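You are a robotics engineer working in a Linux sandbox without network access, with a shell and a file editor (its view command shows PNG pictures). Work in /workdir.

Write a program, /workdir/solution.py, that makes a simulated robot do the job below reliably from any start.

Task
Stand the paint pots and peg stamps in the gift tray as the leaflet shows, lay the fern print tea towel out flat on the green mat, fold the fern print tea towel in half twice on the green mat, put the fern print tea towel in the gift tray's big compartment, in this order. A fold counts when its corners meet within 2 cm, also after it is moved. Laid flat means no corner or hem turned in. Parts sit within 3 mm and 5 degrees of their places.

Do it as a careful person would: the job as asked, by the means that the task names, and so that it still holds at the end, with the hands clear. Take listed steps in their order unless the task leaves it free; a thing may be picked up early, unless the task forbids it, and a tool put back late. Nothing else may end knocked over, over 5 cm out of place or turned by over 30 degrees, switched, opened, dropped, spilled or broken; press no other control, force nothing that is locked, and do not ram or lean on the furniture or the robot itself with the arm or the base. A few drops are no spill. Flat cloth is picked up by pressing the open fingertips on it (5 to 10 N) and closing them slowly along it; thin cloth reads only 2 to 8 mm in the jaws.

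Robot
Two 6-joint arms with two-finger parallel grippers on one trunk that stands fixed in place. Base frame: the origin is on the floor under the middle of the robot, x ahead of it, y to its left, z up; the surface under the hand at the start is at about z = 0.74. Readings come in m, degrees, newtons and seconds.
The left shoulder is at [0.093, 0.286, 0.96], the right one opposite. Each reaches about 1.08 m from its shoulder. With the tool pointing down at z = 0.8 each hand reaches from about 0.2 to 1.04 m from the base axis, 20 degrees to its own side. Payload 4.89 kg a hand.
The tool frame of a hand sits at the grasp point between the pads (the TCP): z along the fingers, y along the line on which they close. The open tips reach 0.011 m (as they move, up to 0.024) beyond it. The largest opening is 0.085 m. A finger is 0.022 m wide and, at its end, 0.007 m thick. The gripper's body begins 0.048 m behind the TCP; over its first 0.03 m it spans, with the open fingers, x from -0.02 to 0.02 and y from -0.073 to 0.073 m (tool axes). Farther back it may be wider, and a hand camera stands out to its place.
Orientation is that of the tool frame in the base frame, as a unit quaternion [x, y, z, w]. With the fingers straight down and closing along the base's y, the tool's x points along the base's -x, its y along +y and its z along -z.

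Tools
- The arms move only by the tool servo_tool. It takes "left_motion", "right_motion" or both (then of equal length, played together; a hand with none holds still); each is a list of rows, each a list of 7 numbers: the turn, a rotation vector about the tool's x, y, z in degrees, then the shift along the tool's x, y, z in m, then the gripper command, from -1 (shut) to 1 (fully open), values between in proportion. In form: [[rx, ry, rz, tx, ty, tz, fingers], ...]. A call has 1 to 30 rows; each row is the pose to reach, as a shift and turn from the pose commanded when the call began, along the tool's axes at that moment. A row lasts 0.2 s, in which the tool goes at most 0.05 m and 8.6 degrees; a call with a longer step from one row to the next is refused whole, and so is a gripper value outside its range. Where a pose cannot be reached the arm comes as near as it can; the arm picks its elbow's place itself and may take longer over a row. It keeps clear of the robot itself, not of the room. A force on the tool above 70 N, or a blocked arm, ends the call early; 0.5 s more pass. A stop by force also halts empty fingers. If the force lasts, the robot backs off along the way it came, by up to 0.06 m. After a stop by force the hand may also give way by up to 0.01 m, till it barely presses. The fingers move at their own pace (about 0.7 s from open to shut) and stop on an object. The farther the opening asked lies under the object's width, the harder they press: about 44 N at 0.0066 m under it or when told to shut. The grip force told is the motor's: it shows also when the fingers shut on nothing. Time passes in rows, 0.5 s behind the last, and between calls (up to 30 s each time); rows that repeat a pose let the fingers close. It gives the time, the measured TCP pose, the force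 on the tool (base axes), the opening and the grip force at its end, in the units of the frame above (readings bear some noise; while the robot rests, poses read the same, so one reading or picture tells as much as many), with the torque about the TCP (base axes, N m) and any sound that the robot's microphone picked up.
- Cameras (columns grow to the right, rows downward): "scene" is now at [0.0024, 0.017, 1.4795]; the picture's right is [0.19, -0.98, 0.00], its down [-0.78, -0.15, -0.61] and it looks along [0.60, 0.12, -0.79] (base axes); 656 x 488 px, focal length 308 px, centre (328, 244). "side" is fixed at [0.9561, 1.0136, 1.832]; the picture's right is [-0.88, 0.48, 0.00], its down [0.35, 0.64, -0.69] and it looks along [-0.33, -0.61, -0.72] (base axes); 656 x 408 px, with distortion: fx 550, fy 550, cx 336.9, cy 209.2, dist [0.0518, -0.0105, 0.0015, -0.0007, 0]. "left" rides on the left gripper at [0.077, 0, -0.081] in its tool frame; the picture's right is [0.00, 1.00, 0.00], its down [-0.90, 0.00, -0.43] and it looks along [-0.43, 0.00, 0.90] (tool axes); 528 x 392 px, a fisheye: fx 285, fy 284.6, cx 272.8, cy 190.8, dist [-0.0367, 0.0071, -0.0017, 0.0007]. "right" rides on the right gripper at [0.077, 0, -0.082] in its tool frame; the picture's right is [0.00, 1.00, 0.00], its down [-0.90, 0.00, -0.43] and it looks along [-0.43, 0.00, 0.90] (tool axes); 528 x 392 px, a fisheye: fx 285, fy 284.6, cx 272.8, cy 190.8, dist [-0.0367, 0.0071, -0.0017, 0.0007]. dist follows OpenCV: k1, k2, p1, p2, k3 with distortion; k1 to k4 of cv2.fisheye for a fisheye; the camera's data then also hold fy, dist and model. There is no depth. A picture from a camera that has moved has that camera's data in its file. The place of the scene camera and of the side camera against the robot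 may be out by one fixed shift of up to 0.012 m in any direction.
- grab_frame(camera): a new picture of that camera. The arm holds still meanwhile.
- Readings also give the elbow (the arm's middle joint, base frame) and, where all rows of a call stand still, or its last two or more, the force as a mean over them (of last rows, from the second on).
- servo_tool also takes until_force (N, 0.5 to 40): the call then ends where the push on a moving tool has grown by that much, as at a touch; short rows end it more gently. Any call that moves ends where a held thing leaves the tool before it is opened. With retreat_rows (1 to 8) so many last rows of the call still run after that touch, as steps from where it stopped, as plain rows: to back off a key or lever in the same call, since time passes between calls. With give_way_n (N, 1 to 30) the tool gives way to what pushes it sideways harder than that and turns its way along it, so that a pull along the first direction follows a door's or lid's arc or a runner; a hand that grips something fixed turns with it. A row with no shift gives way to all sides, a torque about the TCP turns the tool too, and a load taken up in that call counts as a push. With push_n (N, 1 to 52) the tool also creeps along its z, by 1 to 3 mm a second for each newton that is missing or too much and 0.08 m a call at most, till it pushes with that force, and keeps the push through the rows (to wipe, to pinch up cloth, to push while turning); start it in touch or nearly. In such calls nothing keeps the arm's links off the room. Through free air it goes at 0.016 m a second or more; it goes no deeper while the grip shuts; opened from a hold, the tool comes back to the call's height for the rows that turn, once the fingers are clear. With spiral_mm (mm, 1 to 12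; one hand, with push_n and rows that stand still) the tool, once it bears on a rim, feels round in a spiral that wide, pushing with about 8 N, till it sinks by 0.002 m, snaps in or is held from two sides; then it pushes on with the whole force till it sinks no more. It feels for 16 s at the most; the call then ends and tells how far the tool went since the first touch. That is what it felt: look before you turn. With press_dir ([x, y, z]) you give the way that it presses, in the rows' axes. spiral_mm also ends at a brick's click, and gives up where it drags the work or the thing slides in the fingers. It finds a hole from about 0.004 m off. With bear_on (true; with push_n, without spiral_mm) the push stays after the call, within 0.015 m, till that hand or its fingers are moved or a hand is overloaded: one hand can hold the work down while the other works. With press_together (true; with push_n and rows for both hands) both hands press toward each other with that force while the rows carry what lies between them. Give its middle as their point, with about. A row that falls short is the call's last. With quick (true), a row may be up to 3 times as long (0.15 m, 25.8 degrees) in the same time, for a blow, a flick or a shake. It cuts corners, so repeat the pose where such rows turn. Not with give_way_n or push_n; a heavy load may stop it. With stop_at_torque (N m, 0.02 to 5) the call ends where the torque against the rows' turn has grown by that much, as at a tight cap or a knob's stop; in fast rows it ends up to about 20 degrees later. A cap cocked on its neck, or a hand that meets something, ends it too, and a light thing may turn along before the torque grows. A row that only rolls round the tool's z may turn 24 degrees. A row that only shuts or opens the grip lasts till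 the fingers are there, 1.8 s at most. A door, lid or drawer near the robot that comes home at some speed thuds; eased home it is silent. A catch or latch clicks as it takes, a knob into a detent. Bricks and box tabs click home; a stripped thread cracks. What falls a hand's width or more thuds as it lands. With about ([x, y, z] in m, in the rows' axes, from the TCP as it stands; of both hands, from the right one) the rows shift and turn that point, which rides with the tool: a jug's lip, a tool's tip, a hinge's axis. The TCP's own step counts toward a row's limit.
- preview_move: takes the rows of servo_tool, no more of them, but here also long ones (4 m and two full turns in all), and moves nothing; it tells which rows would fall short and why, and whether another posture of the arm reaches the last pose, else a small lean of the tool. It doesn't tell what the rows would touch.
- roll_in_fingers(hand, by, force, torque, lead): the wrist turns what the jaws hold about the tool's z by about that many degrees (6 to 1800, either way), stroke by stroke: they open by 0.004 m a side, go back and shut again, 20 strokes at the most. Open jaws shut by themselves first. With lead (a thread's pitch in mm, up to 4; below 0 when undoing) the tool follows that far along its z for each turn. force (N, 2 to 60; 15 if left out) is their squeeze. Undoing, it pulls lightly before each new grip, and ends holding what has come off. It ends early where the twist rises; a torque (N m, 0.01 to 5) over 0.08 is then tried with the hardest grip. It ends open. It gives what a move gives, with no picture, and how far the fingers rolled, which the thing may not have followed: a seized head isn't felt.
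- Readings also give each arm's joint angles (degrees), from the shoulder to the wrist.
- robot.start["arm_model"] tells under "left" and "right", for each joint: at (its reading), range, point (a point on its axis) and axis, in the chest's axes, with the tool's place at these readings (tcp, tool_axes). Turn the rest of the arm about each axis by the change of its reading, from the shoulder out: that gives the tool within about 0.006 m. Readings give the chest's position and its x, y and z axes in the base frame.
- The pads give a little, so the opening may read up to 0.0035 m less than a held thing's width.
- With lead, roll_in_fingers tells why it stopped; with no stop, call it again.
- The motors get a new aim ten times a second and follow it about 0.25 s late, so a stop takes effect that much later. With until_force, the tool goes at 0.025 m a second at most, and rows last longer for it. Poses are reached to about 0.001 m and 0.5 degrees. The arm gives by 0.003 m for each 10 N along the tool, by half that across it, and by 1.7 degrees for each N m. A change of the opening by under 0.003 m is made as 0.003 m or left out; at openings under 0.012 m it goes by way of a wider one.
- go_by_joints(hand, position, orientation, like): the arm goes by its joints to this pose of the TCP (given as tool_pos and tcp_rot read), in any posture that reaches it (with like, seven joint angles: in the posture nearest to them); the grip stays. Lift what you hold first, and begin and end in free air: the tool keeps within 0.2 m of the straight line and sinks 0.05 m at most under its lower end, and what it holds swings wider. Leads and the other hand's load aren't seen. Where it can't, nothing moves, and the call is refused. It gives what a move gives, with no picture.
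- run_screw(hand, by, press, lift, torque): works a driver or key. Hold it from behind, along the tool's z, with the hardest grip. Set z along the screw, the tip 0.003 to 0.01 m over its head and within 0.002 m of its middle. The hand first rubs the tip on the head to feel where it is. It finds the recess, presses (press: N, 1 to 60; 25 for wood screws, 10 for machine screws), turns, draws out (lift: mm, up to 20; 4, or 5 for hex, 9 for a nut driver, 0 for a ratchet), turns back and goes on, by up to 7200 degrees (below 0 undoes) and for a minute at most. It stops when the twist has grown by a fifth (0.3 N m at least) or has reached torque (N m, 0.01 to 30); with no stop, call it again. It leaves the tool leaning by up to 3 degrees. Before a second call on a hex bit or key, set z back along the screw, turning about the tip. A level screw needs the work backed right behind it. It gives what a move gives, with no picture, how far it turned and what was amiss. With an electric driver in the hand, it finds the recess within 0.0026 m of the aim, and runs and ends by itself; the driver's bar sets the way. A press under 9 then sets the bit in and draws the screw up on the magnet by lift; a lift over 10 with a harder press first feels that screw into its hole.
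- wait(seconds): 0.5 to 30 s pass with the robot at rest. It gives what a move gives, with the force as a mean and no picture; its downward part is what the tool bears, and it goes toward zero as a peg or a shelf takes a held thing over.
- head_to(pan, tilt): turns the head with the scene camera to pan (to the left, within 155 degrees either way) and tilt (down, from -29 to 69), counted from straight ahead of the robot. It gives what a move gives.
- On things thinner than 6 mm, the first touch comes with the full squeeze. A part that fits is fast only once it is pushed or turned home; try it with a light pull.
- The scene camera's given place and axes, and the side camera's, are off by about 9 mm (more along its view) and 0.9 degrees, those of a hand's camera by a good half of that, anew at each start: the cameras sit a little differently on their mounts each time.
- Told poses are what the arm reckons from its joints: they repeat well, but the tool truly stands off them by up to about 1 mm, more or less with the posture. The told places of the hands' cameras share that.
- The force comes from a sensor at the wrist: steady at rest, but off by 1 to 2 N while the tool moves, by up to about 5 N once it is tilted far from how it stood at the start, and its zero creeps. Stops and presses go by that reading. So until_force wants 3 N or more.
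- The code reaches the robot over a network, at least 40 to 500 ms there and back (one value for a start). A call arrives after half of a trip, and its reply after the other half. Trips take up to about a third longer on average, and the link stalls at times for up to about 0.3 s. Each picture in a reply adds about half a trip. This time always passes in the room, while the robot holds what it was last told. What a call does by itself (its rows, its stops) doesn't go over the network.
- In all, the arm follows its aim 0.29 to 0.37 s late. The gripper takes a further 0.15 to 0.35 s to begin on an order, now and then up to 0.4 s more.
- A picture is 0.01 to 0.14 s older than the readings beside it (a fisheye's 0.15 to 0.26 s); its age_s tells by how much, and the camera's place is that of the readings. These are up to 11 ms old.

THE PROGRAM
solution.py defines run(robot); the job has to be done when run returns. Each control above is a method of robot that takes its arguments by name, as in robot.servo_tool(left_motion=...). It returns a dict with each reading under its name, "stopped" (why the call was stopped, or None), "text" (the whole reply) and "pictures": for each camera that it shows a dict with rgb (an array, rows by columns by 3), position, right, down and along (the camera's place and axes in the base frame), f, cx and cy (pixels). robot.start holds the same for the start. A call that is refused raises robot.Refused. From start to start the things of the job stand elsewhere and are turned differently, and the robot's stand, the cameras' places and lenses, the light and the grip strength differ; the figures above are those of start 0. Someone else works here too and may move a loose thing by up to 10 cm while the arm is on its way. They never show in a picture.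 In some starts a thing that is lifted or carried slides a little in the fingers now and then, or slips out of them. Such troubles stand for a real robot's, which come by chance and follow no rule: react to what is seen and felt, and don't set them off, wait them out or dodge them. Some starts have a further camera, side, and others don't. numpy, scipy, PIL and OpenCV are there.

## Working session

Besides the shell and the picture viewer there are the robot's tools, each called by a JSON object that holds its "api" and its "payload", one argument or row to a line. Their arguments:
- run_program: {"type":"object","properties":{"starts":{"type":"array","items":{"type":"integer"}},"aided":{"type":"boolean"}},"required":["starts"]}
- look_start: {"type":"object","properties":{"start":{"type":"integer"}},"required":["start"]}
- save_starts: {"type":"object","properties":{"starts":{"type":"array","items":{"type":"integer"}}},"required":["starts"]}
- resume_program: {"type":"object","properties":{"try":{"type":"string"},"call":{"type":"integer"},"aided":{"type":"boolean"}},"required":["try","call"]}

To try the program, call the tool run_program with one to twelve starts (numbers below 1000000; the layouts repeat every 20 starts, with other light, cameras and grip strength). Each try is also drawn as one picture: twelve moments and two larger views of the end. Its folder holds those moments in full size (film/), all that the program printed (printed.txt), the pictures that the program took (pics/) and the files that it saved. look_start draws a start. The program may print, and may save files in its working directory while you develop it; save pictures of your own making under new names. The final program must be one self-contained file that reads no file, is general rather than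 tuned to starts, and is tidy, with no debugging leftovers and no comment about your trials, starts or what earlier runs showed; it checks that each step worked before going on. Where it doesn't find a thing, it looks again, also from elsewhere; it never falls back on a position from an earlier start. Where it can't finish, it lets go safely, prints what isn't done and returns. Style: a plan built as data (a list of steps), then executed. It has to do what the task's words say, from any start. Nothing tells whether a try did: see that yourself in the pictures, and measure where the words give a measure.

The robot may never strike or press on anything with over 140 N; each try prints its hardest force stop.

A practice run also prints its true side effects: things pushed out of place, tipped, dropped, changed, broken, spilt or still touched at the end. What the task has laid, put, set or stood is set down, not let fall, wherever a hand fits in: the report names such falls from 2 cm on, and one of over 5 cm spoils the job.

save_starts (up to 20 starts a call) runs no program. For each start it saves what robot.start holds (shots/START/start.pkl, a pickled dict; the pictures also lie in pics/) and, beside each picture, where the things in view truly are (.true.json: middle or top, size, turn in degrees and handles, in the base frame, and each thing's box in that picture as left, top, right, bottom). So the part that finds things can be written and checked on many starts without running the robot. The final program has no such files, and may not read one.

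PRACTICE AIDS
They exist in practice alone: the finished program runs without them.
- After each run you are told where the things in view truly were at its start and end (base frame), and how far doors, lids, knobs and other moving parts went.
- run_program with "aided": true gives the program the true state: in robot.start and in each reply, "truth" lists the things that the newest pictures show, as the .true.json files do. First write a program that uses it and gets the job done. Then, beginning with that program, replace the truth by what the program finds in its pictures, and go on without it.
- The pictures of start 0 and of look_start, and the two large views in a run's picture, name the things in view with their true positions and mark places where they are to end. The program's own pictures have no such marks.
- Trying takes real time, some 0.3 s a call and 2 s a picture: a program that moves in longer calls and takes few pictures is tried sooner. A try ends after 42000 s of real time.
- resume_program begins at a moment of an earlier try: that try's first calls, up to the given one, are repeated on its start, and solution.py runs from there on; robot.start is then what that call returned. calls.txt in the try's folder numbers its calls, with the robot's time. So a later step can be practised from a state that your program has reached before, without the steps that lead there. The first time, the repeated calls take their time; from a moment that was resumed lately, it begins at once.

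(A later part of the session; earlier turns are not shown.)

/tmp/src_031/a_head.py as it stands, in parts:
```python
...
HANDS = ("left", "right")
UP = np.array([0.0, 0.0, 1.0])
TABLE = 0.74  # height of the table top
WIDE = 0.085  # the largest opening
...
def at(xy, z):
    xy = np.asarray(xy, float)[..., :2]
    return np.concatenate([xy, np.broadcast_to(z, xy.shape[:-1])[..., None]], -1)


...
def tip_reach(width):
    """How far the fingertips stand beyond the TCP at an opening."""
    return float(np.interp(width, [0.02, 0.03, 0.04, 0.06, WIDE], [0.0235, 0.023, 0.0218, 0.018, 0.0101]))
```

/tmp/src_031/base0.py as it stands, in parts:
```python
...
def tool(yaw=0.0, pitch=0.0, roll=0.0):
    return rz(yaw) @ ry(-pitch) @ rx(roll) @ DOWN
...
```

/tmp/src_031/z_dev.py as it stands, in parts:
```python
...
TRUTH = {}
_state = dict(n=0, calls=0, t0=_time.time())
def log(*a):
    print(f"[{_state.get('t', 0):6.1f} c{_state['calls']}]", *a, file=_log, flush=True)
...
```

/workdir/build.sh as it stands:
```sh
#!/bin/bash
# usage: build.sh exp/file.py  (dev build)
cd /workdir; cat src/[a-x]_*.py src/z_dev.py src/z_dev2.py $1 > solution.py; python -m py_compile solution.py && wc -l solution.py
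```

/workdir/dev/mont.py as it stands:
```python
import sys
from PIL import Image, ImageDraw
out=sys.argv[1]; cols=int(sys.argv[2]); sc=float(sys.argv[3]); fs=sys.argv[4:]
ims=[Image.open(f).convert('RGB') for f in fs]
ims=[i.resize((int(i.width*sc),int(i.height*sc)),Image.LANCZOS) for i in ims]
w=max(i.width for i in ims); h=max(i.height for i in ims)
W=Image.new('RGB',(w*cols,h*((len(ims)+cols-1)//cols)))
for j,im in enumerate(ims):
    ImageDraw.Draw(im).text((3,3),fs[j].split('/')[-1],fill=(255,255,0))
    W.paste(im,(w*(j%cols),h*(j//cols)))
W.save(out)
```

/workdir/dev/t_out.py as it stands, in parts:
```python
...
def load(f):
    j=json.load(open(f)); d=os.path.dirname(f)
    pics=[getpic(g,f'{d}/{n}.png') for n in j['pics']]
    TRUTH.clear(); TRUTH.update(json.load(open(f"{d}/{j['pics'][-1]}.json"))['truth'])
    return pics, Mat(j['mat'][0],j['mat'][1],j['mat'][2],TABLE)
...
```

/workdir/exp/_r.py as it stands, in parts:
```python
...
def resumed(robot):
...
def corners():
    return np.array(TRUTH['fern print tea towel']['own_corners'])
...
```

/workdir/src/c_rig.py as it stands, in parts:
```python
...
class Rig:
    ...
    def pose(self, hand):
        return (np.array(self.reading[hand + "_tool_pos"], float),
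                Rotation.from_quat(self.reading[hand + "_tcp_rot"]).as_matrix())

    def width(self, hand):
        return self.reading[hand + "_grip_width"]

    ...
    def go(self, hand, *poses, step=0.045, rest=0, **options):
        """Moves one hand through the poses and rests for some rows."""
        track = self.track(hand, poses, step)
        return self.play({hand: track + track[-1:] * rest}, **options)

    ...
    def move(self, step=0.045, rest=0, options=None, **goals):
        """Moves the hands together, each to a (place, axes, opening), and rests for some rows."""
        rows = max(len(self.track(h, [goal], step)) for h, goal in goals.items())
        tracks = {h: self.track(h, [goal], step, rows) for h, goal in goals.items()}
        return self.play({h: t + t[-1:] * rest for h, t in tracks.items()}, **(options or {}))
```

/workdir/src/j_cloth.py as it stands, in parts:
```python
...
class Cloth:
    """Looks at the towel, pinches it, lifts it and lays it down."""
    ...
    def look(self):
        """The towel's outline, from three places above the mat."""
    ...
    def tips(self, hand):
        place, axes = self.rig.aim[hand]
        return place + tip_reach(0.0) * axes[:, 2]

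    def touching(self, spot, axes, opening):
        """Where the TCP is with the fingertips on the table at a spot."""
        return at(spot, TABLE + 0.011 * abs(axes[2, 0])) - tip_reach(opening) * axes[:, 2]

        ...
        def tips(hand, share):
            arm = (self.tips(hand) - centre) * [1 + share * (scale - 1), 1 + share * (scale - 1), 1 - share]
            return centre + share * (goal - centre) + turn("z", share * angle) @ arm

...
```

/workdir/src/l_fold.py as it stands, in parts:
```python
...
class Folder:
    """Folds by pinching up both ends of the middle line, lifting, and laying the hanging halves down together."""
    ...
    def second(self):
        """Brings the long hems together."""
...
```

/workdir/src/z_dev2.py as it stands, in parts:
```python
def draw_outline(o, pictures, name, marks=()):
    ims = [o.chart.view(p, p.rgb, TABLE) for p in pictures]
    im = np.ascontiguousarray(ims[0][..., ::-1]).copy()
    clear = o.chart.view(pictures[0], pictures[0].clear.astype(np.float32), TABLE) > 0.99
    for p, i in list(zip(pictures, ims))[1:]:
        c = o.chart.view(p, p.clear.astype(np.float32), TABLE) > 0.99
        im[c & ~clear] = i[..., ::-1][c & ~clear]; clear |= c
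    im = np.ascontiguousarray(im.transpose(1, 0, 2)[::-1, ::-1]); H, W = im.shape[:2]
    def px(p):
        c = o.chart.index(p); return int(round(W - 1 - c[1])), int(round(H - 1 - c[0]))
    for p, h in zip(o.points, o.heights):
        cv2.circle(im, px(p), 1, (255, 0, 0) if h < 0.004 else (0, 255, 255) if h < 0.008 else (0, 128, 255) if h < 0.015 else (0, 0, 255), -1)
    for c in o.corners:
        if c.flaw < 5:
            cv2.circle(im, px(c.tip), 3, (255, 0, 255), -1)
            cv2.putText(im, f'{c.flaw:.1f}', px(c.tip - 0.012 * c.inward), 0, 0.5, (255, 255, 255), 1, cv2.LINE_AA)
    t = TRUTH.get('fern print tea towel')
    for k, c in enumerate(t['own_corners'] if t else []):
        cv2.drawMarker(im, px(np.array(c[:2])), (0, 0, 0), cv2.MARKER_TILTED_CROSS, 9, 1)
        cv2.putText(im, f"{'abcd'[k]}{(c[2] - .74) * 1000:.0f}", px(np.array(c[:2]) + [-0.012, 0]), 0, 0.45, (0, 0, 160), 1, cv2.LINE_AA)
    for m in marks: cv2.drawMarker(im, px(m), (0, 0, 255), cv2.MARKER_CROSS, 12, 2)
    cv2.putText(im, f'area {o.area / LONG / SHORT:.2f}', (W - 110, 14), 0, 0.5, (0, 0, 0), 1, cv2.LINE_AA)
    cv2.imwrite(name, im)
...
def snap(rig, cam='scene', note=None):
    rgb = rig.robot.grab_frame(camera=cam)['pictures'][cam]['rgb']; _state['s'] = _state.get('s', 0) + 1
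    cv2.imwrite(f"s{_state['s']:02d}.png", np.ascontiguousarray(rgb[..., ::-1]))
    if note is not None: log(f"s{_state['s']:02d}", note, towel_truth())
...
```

View /workdir/dev/m.png

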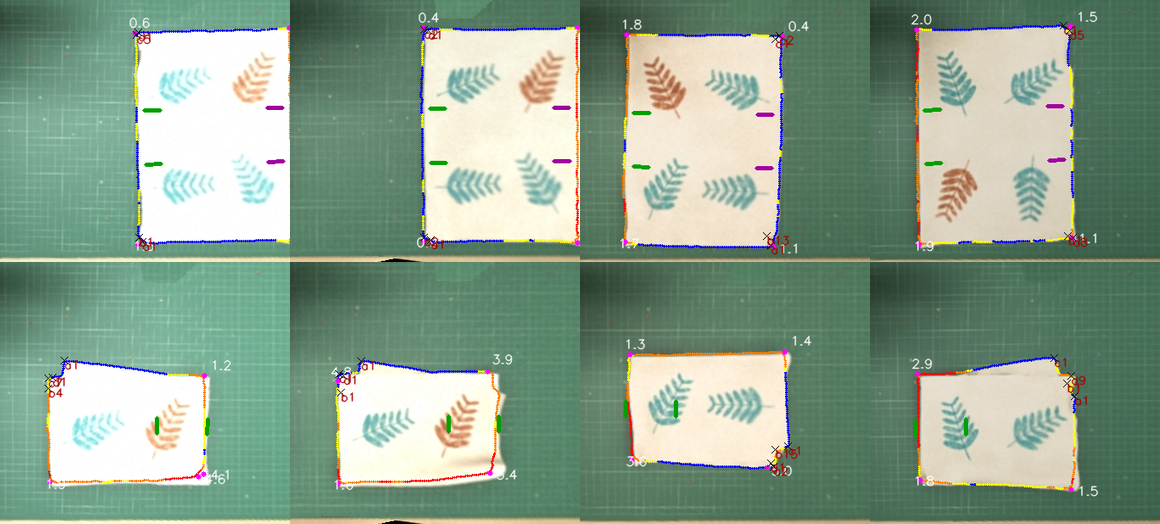

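```bash
cd /workdir; cat > dev/corners.py <<'EOF'
# corners.py run first_pic last_pic : true corners whenever they changed
import sys,json,glob,numpy as np
d=sys.argv[1]; fs=sorted(glob.glob(d+'/p*.json'))[-int(sys.argv[2]):]; last=None
for f in fs:
    j=json.load(open(f)); C=np.round(np.array(j['truth']['fern print tea towel']['own_corners'])*1000).astype(int); C[:,2]-=740
    if last is None or np.abs(C-last).max()>1: print(f.split('/')[-1][:-5], ' '.join(f"{k}{tuple(int(v) for v in c)}".replace(' ','') for k,c in zip('abcd',C)), 'tcp',np.round(np.array(j['tcp'])*1000).astype(int).tolist(), j['width'])
    last=C
EOF
for s in 0 13 7 10; do echo "-- $s"; python dev/corners.py runs/032_start$s 16; done; for r in 027 028 029; do echo "-- $r"; python dev/corners.py runs/${r}_start7 30; done; cat exp/r5.py | head -40
```

```text
-- 0
p039_right a(410,-147,1) b(413,285,1) c(698,285,2) d(695,-149,2) tcp [687, 70, 850] 0.0405
p040_left a(407,-131,1) b(413,266,1) c(705,269,2) d(703,-131,2) tcp [427, 66, 766] 0.0025
p041_left a(408,106,1) b(414,111,1) c(701,115,5) d(704,112,1) tcp [665, 250, 1038] 0.0851
p046_left a(436,107,1) b(443,110,1) c(675,114,4) d(677,111,1) tcp [557, 90, 766] 0.0047
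p047_left a(610,216,1) b(571,239,4) c(585,239,7) d(587,233,1) tcp [664, 251, 1039] 0.0851
p053_left a(616,212,1) b(577,236,4) c(592,236,6) d(593,230,1) tcp [521, 81, 767] 0.0044
p054_left a(643,582,6) b(589,618,17) c(632,590,12) d(634,589,7) tcp [603, 497, 1000] 0.0851
-- 13
p045_right a(420,-247,5) b(423,187,1) c(713,183,1) d(708,-249,2) tcp [697, -33, 850] 0.0399
p046_left a(416,-230,6) b(417,168,1) c(714,167,1) d(710,-230,2) tcp [431, -31, 765] 0.0024
p047_left a(409,8,1) b(413,18,2) c(707,17,2) d(705,11,1) tcp [664, 150, 1039] 0.0849
p052_left a(431,5,1) b(442,12,2) c(676,19,2) d(676,12,1) tcp [558, -3, 766] 0.0036
p053_left a(608,106,1) b(564,135,1) c(590,138,1) d(588,131,1) tcp [663, 150, 1039] 0.0849
p059_left a(614,103,2) b(570,133,1) c(597,136,1) d(595,129,1) tcp [522, -20, 767] 0.0123
p060_left a(710,453,1) b(742,408,7) c(695,413,6) d(699,436,6) tcp [628, 452, 1000] 0.0849
-- 7
p038_right a(575,309,1) b(535,-113,11) c(811,-159,1) d(856,259,1) tcp [556, 91, 851] 0.0403
p039_left a(571,293,1) b(529,-94,11) c(808,-147,1) d(855,243,1) tcp [819, 55, 765] 0.0028
p040_left a(504,38,1) b(517,44,13) c(800,26,2) d(795,33,1) tcp [763, 251, 1040] 0.0853
p045_left a(534,34,1) b(549,40,13) c(768,24,2) d(767,32,1) tcp [653, 222, 765] 0.0043
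p046_left a(561,35,2) b(586,33,15) c(590,15,1) d(566,38,1) tcp [763, 250, 1039] 0.0853
p052_left a(561,38,3) b(587,45,17) c(589,16,1) d(566,41,1) tcp [646, 177, 769] 0.0068
p053_left a(797,482,9) b(806,526,26) c(837,488,15) d(796,486,6) tcp [831, 601, 1000] 0.0853
-- 10
p055_right a(487,-151,6) b(468,282,1) c(759,297,1) d(768,-134,1) tcp [484, 66, 851] 0.0403
p056_left a(480,-133,5) b(467,265,1) c(762,280,1) d(773,-118,5) tcp [751, 83, 765] 0.0023
p057_left a(465,22,8) b(467,29,1) c(764,35,1) d(757,27,5) tcp [713, 251, 1039] 0.0853
p062_left a(500,21,7) b(498,29,1) c(735,33,1) d(729,28,4) tcp [609, 219, 766] 0.006
p063_left a(611,19,1) b(629,30,1) c(665,48,1) d(640,24,9) tcp [713, 251, 1039] 0.0853
p069_left a(617,13,1) b(635,26,1) c(672,46,1) d(647,28,8) tcp [570, 178, 766] 0.0039
p070_left a(798,356,23) b(821,360,8) c(871,393,31) d(844,371,8) tcp [846, 485, 1000] 0.0848
-- 027
-- 028
p001_left a(514,57,1) b(526,53,10) c(811,56,4) d(810,59,3) tcp [764, 250, 1040] 0.0853
p006_left a(540,58,1) b(554,57,11) c(782,55,3) d(782,58,3) tcp [662, 247, 766] 0.0065
p007_left a(702,24,1) b(675,15,1) c(693,9,2) d(692,13,3) tcp [763, 249, 1039] 0.0853
-- 029
p001_left a(514,57,1) b(526,53,10) c(811,56,4) d(810,59,3) tcp [764, 250, 1040] 0.0853
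p006_left a(547,54,1) b(559,53,10) c(774,51,2) d(778,55,4) tcp [661, 247, 766] 0.0077
p007_left a(701,33,1) b(675,25,1) c(696,25,2) d(697,29,3) tcp [764, 249, 1039] 0.0849
p011_left a(704,46,1) b(678,37,1) c(702,46,6) d(700,42,3) tcp [625, 198, 767] 0.0109
p012_left a(888,399,1) b(836,409,23) c(896,550,15) d(915,499,2) tcp [832, 602, 1000] 0.0849

@guarded
def run(robot):
    name, bench, rig, cloth = resumed(robot); mat = bench.mat
    cloth.look(); f = Folder(cloth)
    right, left, across = f.crease(direction(mat.yaw + 90))
    along = unit(left - right); span = 0.07
    grips = {hand: Grip(end - SIDE[hand] * 0.022 * along, left_of(along), -SIDE[hand] * along, True, -90.0 * SIDE[hand], span)
             for hand, end in (("left", left), ("right", right))}
    way, end, lead = left_of(along), mat.point([-0.1, 0.04]), 0.06
    cloth.pinch(grips); snap(rig, 'scene', 'pinched')
    depth, spread = across / 2 - (span / 2 - 0.002), cloth.spread()
    cloth.swing(cloth.middle(), depth + 0.03); snap(rig, 'scene', 'lifted'); log(fold_truth())
    cloth.stretch(spread + 0.015)
    for back, height, step, rest in ((depth + lead, depth + 0.03, 0.03, 3), (depth + lead - 0.02, depth - 0.02, 0.015, 0),
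                                     (depth - 0.01, depth - 0.04, 0.02, 0), (0.0, 0.022, 0.02, 1)):
        cloth.swing(end - back * way, height, step=step, rest=rest); snap(rig, 'left', 'lay'); log(fold_truth())
    cloth.swing(end + 0.004 * way, 0.008, step=0.01); snap(rig, 'left', 'down'); log(fold_truth())
    cloth.release(*HANDS, opening=0.03); snap(rig, 'left', 'released')
    cloth.look(); log('FOLD2', fold_truth(), cloth.outline.frame() * 1000); snap(rig, 'scene', 'end')
```

```bash
cd /workdir; python dev/mkres.py 032_start0:169 032_start10:241 032_start13:199 032_start7:167 032_start6:112 | cut -c1-100; sed -n '168,171p' runs/032_start0/calls.txt | cut -c1-100; cat >> src/z_dev2.py <<'EOF'
def corner_text():
    t = TRUTH.get('fern print tea towel')
    if not t: return ''
    C = np.round(np.array(t['own_corners']) * 1000).astype(int) - [0, 0, 740]
    return ' '.join(f"{k}({c[0]},{c[1]},{c[2]})" for k, c in zip('abcd', C))
def spy_swings(*cams):
    _swing, _release = Cloth.swing, Cloth.release
    def note(self, what):
        for cam in cams: snap(self.rig, cam)
        log(f"s{_state['s']:02d}", what, 'tip', (self.tips('left') - TABLE * UP) * 1000, [round(self.rig.width(h) * 1000, 1) for h in HANDS], corner_text())
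    def swing(self, *a, **k): _swing(self, *a, **k); note(self, 'swing')
    def release(self, *a, **k): _release(self, *a, **k); note(self, 'release')
    Cloth.swing, Cloth.release = swing, release
EOF
cat > exp/r9.py <<'EOF'
spy_swings('left', 'right')
@guarded
def run(robot):
    name, bench, rig, cloth = resumed(robot); mat = bench.mat
    cloth.look(); f = Folder(cloth); f.to_curl = np.array([0.1, 0.2])
    f.second()
EOF
cat exp/res.py exp/r9.py > exp/_r.py; ./build.sh exp/_r.py
```

```text
{'114.4': '021_start7:56', '243.6': '021_start8:111', '139.2': '021_start4:75', '188.9': '021_start1
168 348.2 s servo_tool
169 348.4 s grab_frame
170 352.5 s servo_tool
171 352.7 s grab_frame
1976 solution.py
```

{"api": "resume_program", "payload": {
  "try": "032_start0",
  "call": 169,
  "aided": true
}}

```text
start 0: the program ran to its end; ended at 416 s after 51 calls; force stops 0; side effects: none; picture: runs/033_start0/film.png
truly, at the start (base frame, m): gift tray middle [0.612, 0.49, 0.754], turned -98.0 degrees; teal fabric paint pot middle [0.612, -0.24, 0.771], turned -87.0 degrees; yellow fabric paint pot middle [0.47, -0.307, 0.771], turned 51.0 degrees; pink fabric paint pot middle [0.711, -0.329, 0.771], turned -5.0 degrees; blue fabric paint pot middle [0.679, -0.273, 0.771], turned -115.0 degrees; green peg stamp middle [0.555, -0.323, 0.771], turned 93.0 degrees; red peg stamp middle [0.611, -0.309, 0.771], turned 152.0 degrees; black peg stamp middle [0.55, -0.244, 0.771], turned 173.0 degrees; fern print tea towel middle [0.574, -0.001, 0.761], its own corners [[0.685, 0.059, 0.75], [0.612, -0.033, 0.741], [0.479, -0.048, 0.741], [0.48, 0.116, 0.744]], 24% lying open; green mat top [0.575, 0.07, 0.74], turned -90.0 degrees; gift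 tray's big compartment top [0.552, 0.498, 0.745], turned -98.0 degrees; small parts board middle [0.584, -0.282, 0.744], turned -87.0 degrees; gift set leaflet middle [0.902, 0.068, 0.873], turned -89.0 degrees
truly, at the end (base frame, m): gift tray middle [0.612, 0.49, 0.754], turned -98.0 degrees; teal fabric paint pot middle [0.612, -0.24, 0.771], turned -87.0 degrees; yellow fabric paint pot middle [0.47, -0.307, 0.771], turned 51.0 degrees; pink fabric paint pot middle [0.711, -0.329, 0.771], turned -5.0 degrees; blue fabric paint pot middle [0.679, -0.273, 0.771], turned -115.0 degrees; green peg stamp middle [0.555, -0.323, 0.771], turned 93.0 degrees; red peg stamp middle [0.611, -0.309, 0.771], turned 152.0 degrees; black peg stamp middle [0.55, -0.244, 0.771], turned 173.0 degrees; fern print tea towel middle [0.514, 0.129, 0.746], its own corners [[0.605, 0.213, 0.741], [0.566, 0.234, 0.743], [0.587, 0.235, 0.746], [0.587, 0.232, 0.741]], 26% lying open; green mat top [0.575, 0.07, 0.74], turned -90.0 degrees; gift tray's big compartment top [0.552, 0.498, 0.745], turned -98.0 degrees; small parts board middle [0.584, -0.282, 0.744], turned -87.0 degrees; gift set leaflet middle [0.902, 0.068, 0.873], turned -89.0 degrees
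CRASH <run_path>.Trouble: the corners of the fold don't meet
t 415.2 real 1323
```

```bash
cd /workdir; grep "swing\|release\|stretch" runs/033_start0/log.txt | cut -c9-170; cd runs/033_start0; python ../../dev/mont.py ../../dev/m.png 5 0.62 p*5_left.png s01.png s06.png s08.png s10.png s12.png s14.png s16.png s02.png s07.png 2>&1 | tail -1; ls p*.png | tr '\n' ' '
```

```text
c18] s02 swing tip [555.6  90.7 139.3] [4.0, 3.2] a(521,87,1) b(543,106,22) c(565,110,24) d(560,104,18)
c21] s04 swing tip [557.4  90.8 143.9] [4.0, 3.2] a(527,90,2) b(546,107,27) c(566,111,28) d(561,105,22)
c24] stretch 0.171 -> 0.171 of 0.185 [0.004, 0.0032] ['b [15, -6, 117]', 'b [-186, 5, 117]']
c27] s07 swing tip [704.  216.2 139.1] [4.0, 3.2] a(671,214,1) b(696,232,23) c(712,238,24) d(706,232,18)
c30] s09 swing tip [628.9 216.2  99. ] [4.0, 3.2] a(653,208,1) b(647,235,4) c(690,235,3) d(689,230,1)
c33] s11 swing tip [543.9 216.1  54. ] [4.0, 3.2] a(639,213,1) b(621,235,4) c(638,236,15) d(639,232,8)
c36] s13 swing tip [475.1 216.1  22. ] [4.0, 3.2] a(608,213,1) b(571,234,3) c(587,236,7) d(588,232,1)
c39] s15 swing tip [471.1 216.1   8.2] [4.0, 3.2] a(604,213,1) b(566,234,2) c(585,236,6) d(586,232,1)
c43] s17 release tip [471.1 216.3  78.1] [26.0, 26.4] a(605,213,1) b(566,234,3) c(587,235,6) d(587,232,1)
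FileNotFoundError: [Errno 2] No such file or directory: 'p*5_left.png'
p001_left.png p002_left.png p003_left.png p004_left.png p005_right.png p006_left.png p007_left.png p008_left.png p009_left.png 
```

View /workdir/dev/m.png

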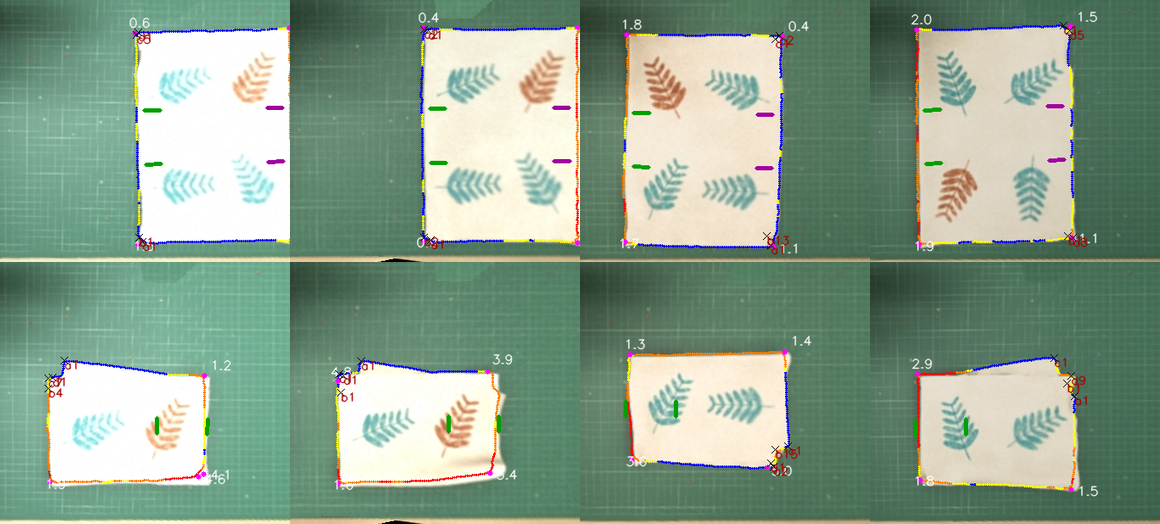

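```bash
cd /workdir/runs/033_start0; python - <<'EOF'
from PIL import Image, ImageDraw
fs=['p004_left','p006_left','s01','s06','s02','s07']
W=Image.new('RGB',(3*520,2*440))
for k,f in enumerate(fs):
    im=Image.open(f+'.png').convert('RGB').crop((143,90,403,310)).resize((520,440),Image.LANCZOS); ImageDraw.Draw(im).text((3,3),f,fill=(255,0,0)); W.paste(im,(520*(k%3),440*(k//3)))
W.save('/workdir/dev/m.png')
EOF
```

```text
(no output)
```

View /workdir/dev/m.png

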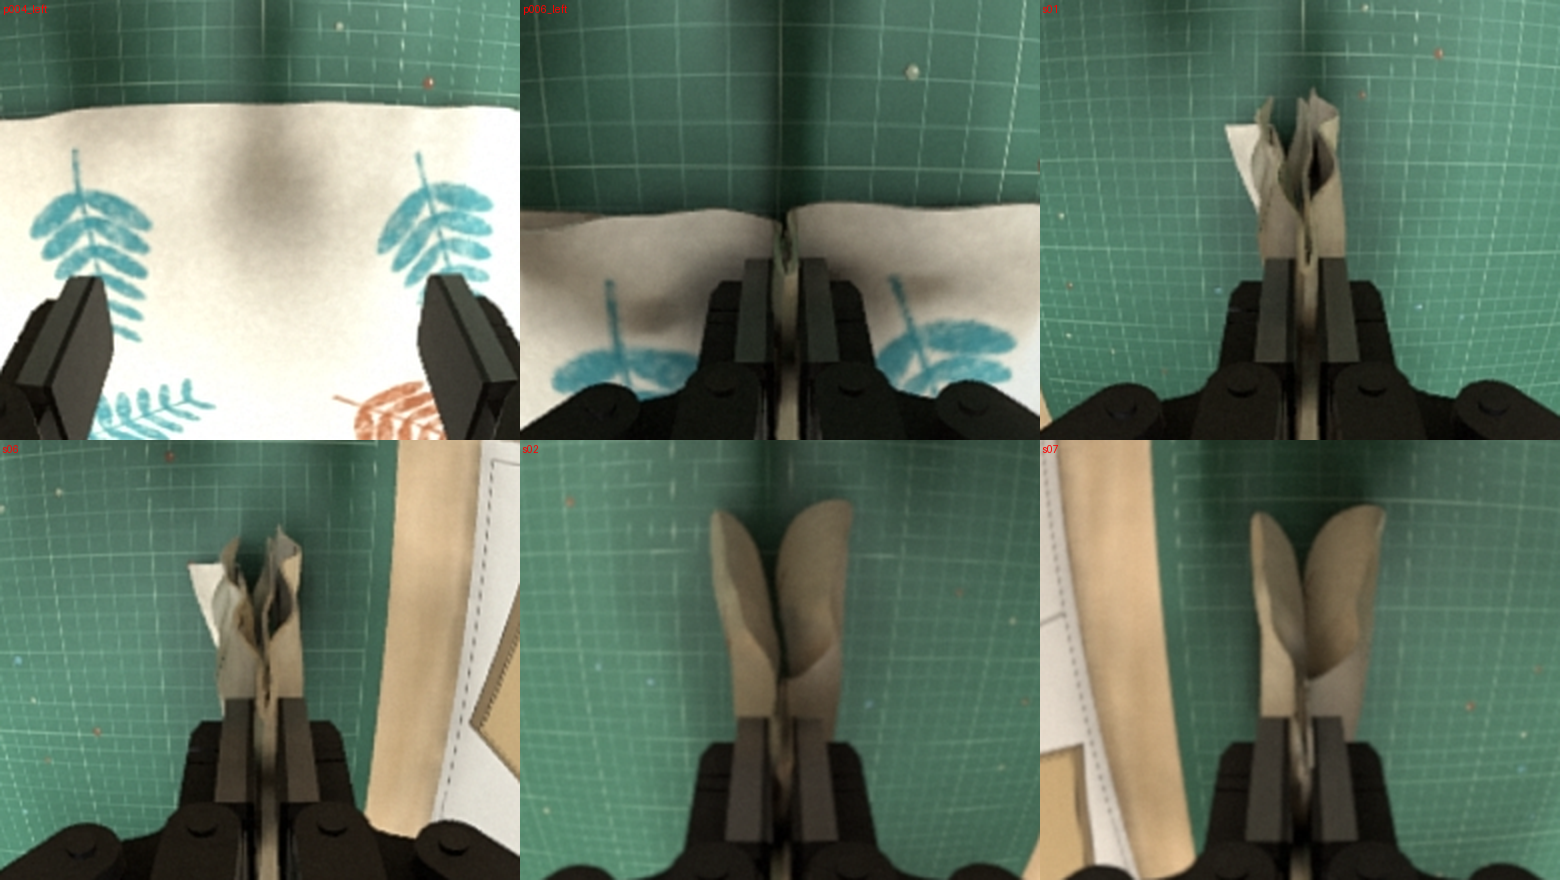

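```bash
cd /workdir; cat > exp/r10.py <<'EOF'
def watch(rig, what):
    snap(rig, 'left'); log(f"s{_state['s']:02d}", what, round(rig.width('right') * 1000, 1), 'z %.1f' % ((rig.pose('right')[0][2] - tip_reach(rig.width('right')) - TABLE) * 1000), corner_text())
@guarded
def run(robot):
    name, bench, rig, cloth = resumed(robot); mat = bench.mat
    span, inset, force = 0.07, 0.022, 9
    hem = np.array([0.557, 0.112]); spot = hem - [0, inset]
    axes = tool(90)
    rig.move(left=(at(hem + [0, 0.12], TABLE + 0.15), tool(-90, 48), WIDE))
    rig.move(left=(at(hem + [0, 0.075], TABLE + 0.045),), right=(cloth.touching(spot, axes, span) + 0.1 * UP, axes, span), rest=1)
    place = cloth.touching(spot, axes, span)
    rig.go('right', (place + 0.02 * UP,)); rig.go('right', (place + 0.003 * UP,), step=0.005, until_force=5)
    rig.go('right', (None,), rest=1, push_n=force); watch(rig, 'pressed')
    for w in (0.062, 0.054, 0.045, 0.036, 0.027, 0.018, 0.009, 0.0):
        rig.go('right', (None, None, w), push_n=force); watch(rig, 'closing')
    for h in (0.01, 0.015, 0.025):
        rig.go('right', (rig.aim['right'][0] + h * UP,), rest=1); watch(rig, 'lift')
EOF
cat exp/res.py exp/r10.py > exp/_r.py; ./build.sh exp/_r.py
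cat > dev/crop.py <<'EOF'
# crop.py cols l t r b scale files...
import sys
from PIL import Image, ImageDraw
cols,l,t,r,b=map(int,sys.argv[1:6]); sc=float(sys.argv[6]); fs=sys.argv[7:]; w,h=int((r-l)*sc),int((b-t)*sc)
W=Image.new('RGB',(cols*w,h*((len(fs)+cols-1)//cols)))
for k,f in enumerate(fs):
    im=Image.open(f).convert('RGB').crop((l,t,r,b)).resize((w,h),Image.LANCZOS); ImageDraw.Draw(im).text((3,3),f.split('/')[-1],fill=(255,0,0)); W.paste(im,(w*(k%cols),h*(k//cols)))
W.save('/workdir/dev/m.png')
EOF
```

```text
1987 solution.py
```

{"api": "resume_program", "payload": {
  "try": "032_start0",
  "call": 169,
  "aided": true
}}

```text
start 0: the program ran to its end; ended at 382 s after 28 calls; force stops 0; side effects: gift towel is still touched; picture: runs/034_start0/film.png
truly, at the start (base frame, m): gift tray middle [0.612, 0.49, 0.754], turned -98.0 degrees; teal fabric paint pot middle [0.612, -0.24, 0.771], turned -87.0 degrees; yellow fabric paint pot middle [0.47, -0.307, 0.771], turned 51.0 degrees; pink fabric paint pot middle [0.711, -0.329, 0.771], turned -5.0 degrees; blue fabric paint pot middle [0.679, -0.273, 0.771], turned -115.0 degrees; green peg stamp middle [0.555, -0.323, 0.771], turned 93.0 degrees; red peg stamp middle [0.611, -0.309, 0.771], turned 152.0 degrees; black peg stamp middle [0.55, -0.244, 0.771], turned 173.0 degrees; fern print tea towel middle [0.574, -0.001, 0.761], its own corners [[0.685, 0.059, 0.75], [0.612, -0.033, 0.741], [0.479, -0.048, 0.741], [0.48, 0.116, 0.744]], 24% lying open; green mat top [0.575, 0.07, 0.74], turned -90.0 degrees; gift tray's big compartment top [0.552, 0.498, 0.745], turned -98.0 degrees; small parts board middle [0.584, -0.282, 0.744], turned -87.0 degrees; gift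 set leaflet middle [0.902, 0.068, 0.873], turned -89.0 degrees
truly, at the end (base frame, m): gift tray middle [0.612, 0.49, 0.754], turned -98.0 degrees; teal fabric paint pot middle [0.612, -0.24, 0.771], turned -87.0 degrees; yellow fabric paint pot middle [0.47, -0.307, 0.771], turned 51.0 degrees; pink fabric paint pot middle [0.711, -0.329, 0.771], turned -5.0 degrees; blue fabric paint pot middle [0.679, -0.273, 0.771], turned -115.0 degrees; green peg stamp middle [0.555, -0.323, 0.771], turned 93.0 degrees; red peg stamp middle [0.611, -0.309, 0.771], turned 152.0 degrees; black peg stamp middle [0.55, -0.244, 0.771], turned 173.0 degrees; fern print tea towel middle [0.554, 0.02, 0.754], its own corners [[0.433, 0.124, 0.743], [0.462, 0.132, 0.741], [0.639, 0.141, 0.745], [0.641, 0.139, 0.741]], 43% lying open; green mat top [0.575, 0.07, 0.74], turned -90.0 degrees; gift tray's big compartment top [0.552, 0.498, 0.745], turned -98.0 degrees; gift set leaflet middle [0.902, 0.068, 0.873], turned -89.0 degrees; small parts board middle [0.584, -0.282, 0.744], turned -87.0 degrees
t 382.0 real 116
```

```bash
cd /workdir; grep " s[0-9][0-9] \|stop" runs/034_start0/log.txt | cut -c9-150; python dev/crop.py 4 173 130 373 260 2 runs/034_start0/s*.png
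```

```text
c6] s01 pressed 70.5 z 3.8 a(408,106,1) b(414,111,1) c(701,115,5) d(704,112,1)
c8] s02 closing 61.2 z 3.3 a(413,109,1) b(420,115,1) c(698,117,5) d(700,115,1)
c10] s03 closing 52.1 z 3.7 a(418,112,1) b(425,117,1) c(692,120,5) d(695,117,1)
c12] s04 closing 42.4 z 3.2 a(423,114,1) b(430,119,1) c(686,122,5) d(689,120,1)
c14] s05 closing 34.8 z 2.9 a(430,117,1) b(437,122,1) c(681,125,5) d(684,122,1)
c16] s06 closing 23.6 z 2.9 a(432,118,1) b(440,123,1) c(678,126,5) d(681,124,1)
c18] s07 closing 16.0 z 3.1 a(436,121,1) b(444,125,1) c(674,128,5) d(677,126,1)
c20] s08 closing 7.2 z 3.1 a(439,124,1) b(450,127,1) c(668,131,5) d(671,129,1)
c22] s09 closing 3.6 z 3.1 a(439,124,1) b(450,128,1) c(665,132,5) d(668,129,1)
c24] s10 lift 3.6 z 9.1 a(435,123,1) b(446,126,1) c(663,132,5) d(666,130,1)
c26] s11 lift 3.6 z 23.8 a(434,122,3) b(449,127,1) c(658,134,5) d(661,132,1)
c28] s12 lift 3.6 z 49.0 a(433,124,3) b(462,132,1) c(639,141,5) d(641,139,1)
```

View /workdir/dev/m.png

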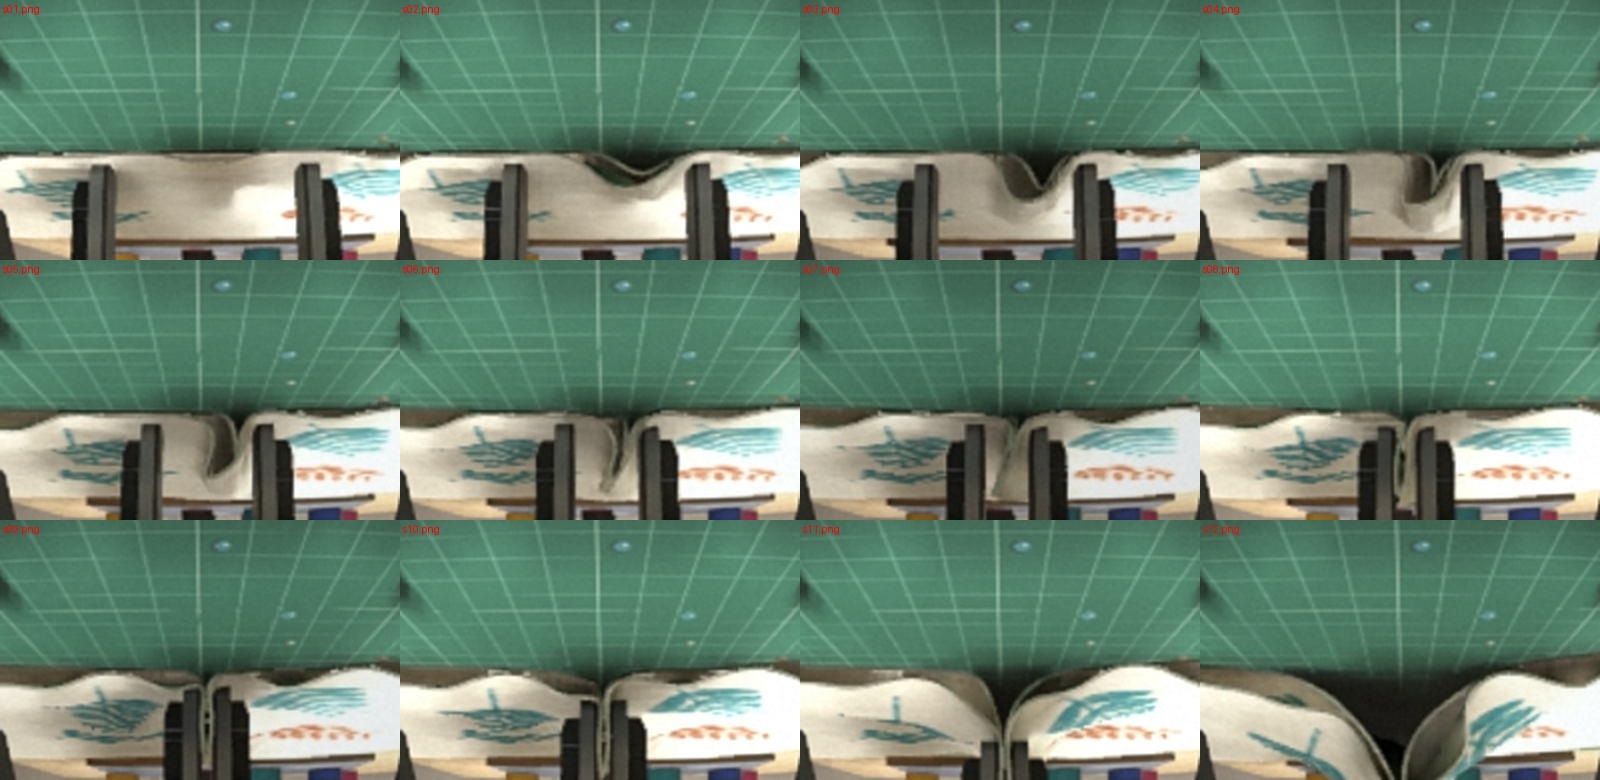

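```bash
cd /workdir; ls; ls src exp dev; wc -l src/*.py; cat build.sh
```

```text
__pycache__
build.sh
dev
exp
pics
runs
shots
solution.py
src
start0
dev:
cal.pkl
col.py
common.py
corners.py
crop.py
lib.py
m.png
m1.png
m2.png
m3.png
m4.png
mkres.py
mont.py
o
scenes_0.png
scenes_12.png
scenes_18.png
scenes_6.png
t_all.py
t_cal.py
t_col.py
t_frame.py
t_hole.py
t_hole2.py
t_mask.py
t_one.py
t_out.py
t_ov.py
t_part.py
t_pot.py
t_tray.py
t_x.py
t_zoom.py
tl.sh
truth.txt
ts.sh

exp:
_r.py
dbg.py
e1.py
e2.py
e3.py
e4.py
e5.py
parts1.py
r1.py
r10.py
r2.py
r3.py
r4.py
r5.py
r6.py
r7.py
r8.py
r9.py
res.json
res.py
survey.py
t1.py
t2.py
t3.py
t4.py
t5.py

src:
a_head.py
b_camera.py
base0.py
c_rig.py
d_mat.py
e_parts.py
f_tray.py
g_bench.py
h_pack.py
i_towel.py
j_cloth.py
k_spread.py
l_fold.py
z_dev.py
z_dev2.py
    86 src/a_head.py
    72 src/b_camera.py
    85 src/base0.py
   149 src/c_rig.py
   151 src/d_mat.py
   211 src/e_parts.py
    88 src/f_tray.py
    86 src/g_bench.py
   330 src/h_pack.py
   163 src/i_towel.py
   247 src/j_cloth.py
   131 src/k_spread.py
    88 src/l_fold.py
    56 src/z_dev.py
    99 src/z_dev2.py
  2042 total
#!/bin/bash
# usage: build.sh exp/file.py  (dev build)
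cd /workdir; cat src/[a-x]_*.py src/z_dev.py src/z_dev2.py $1 > solution.py; python -m py_compile solution.py && wc -l solution.py
```

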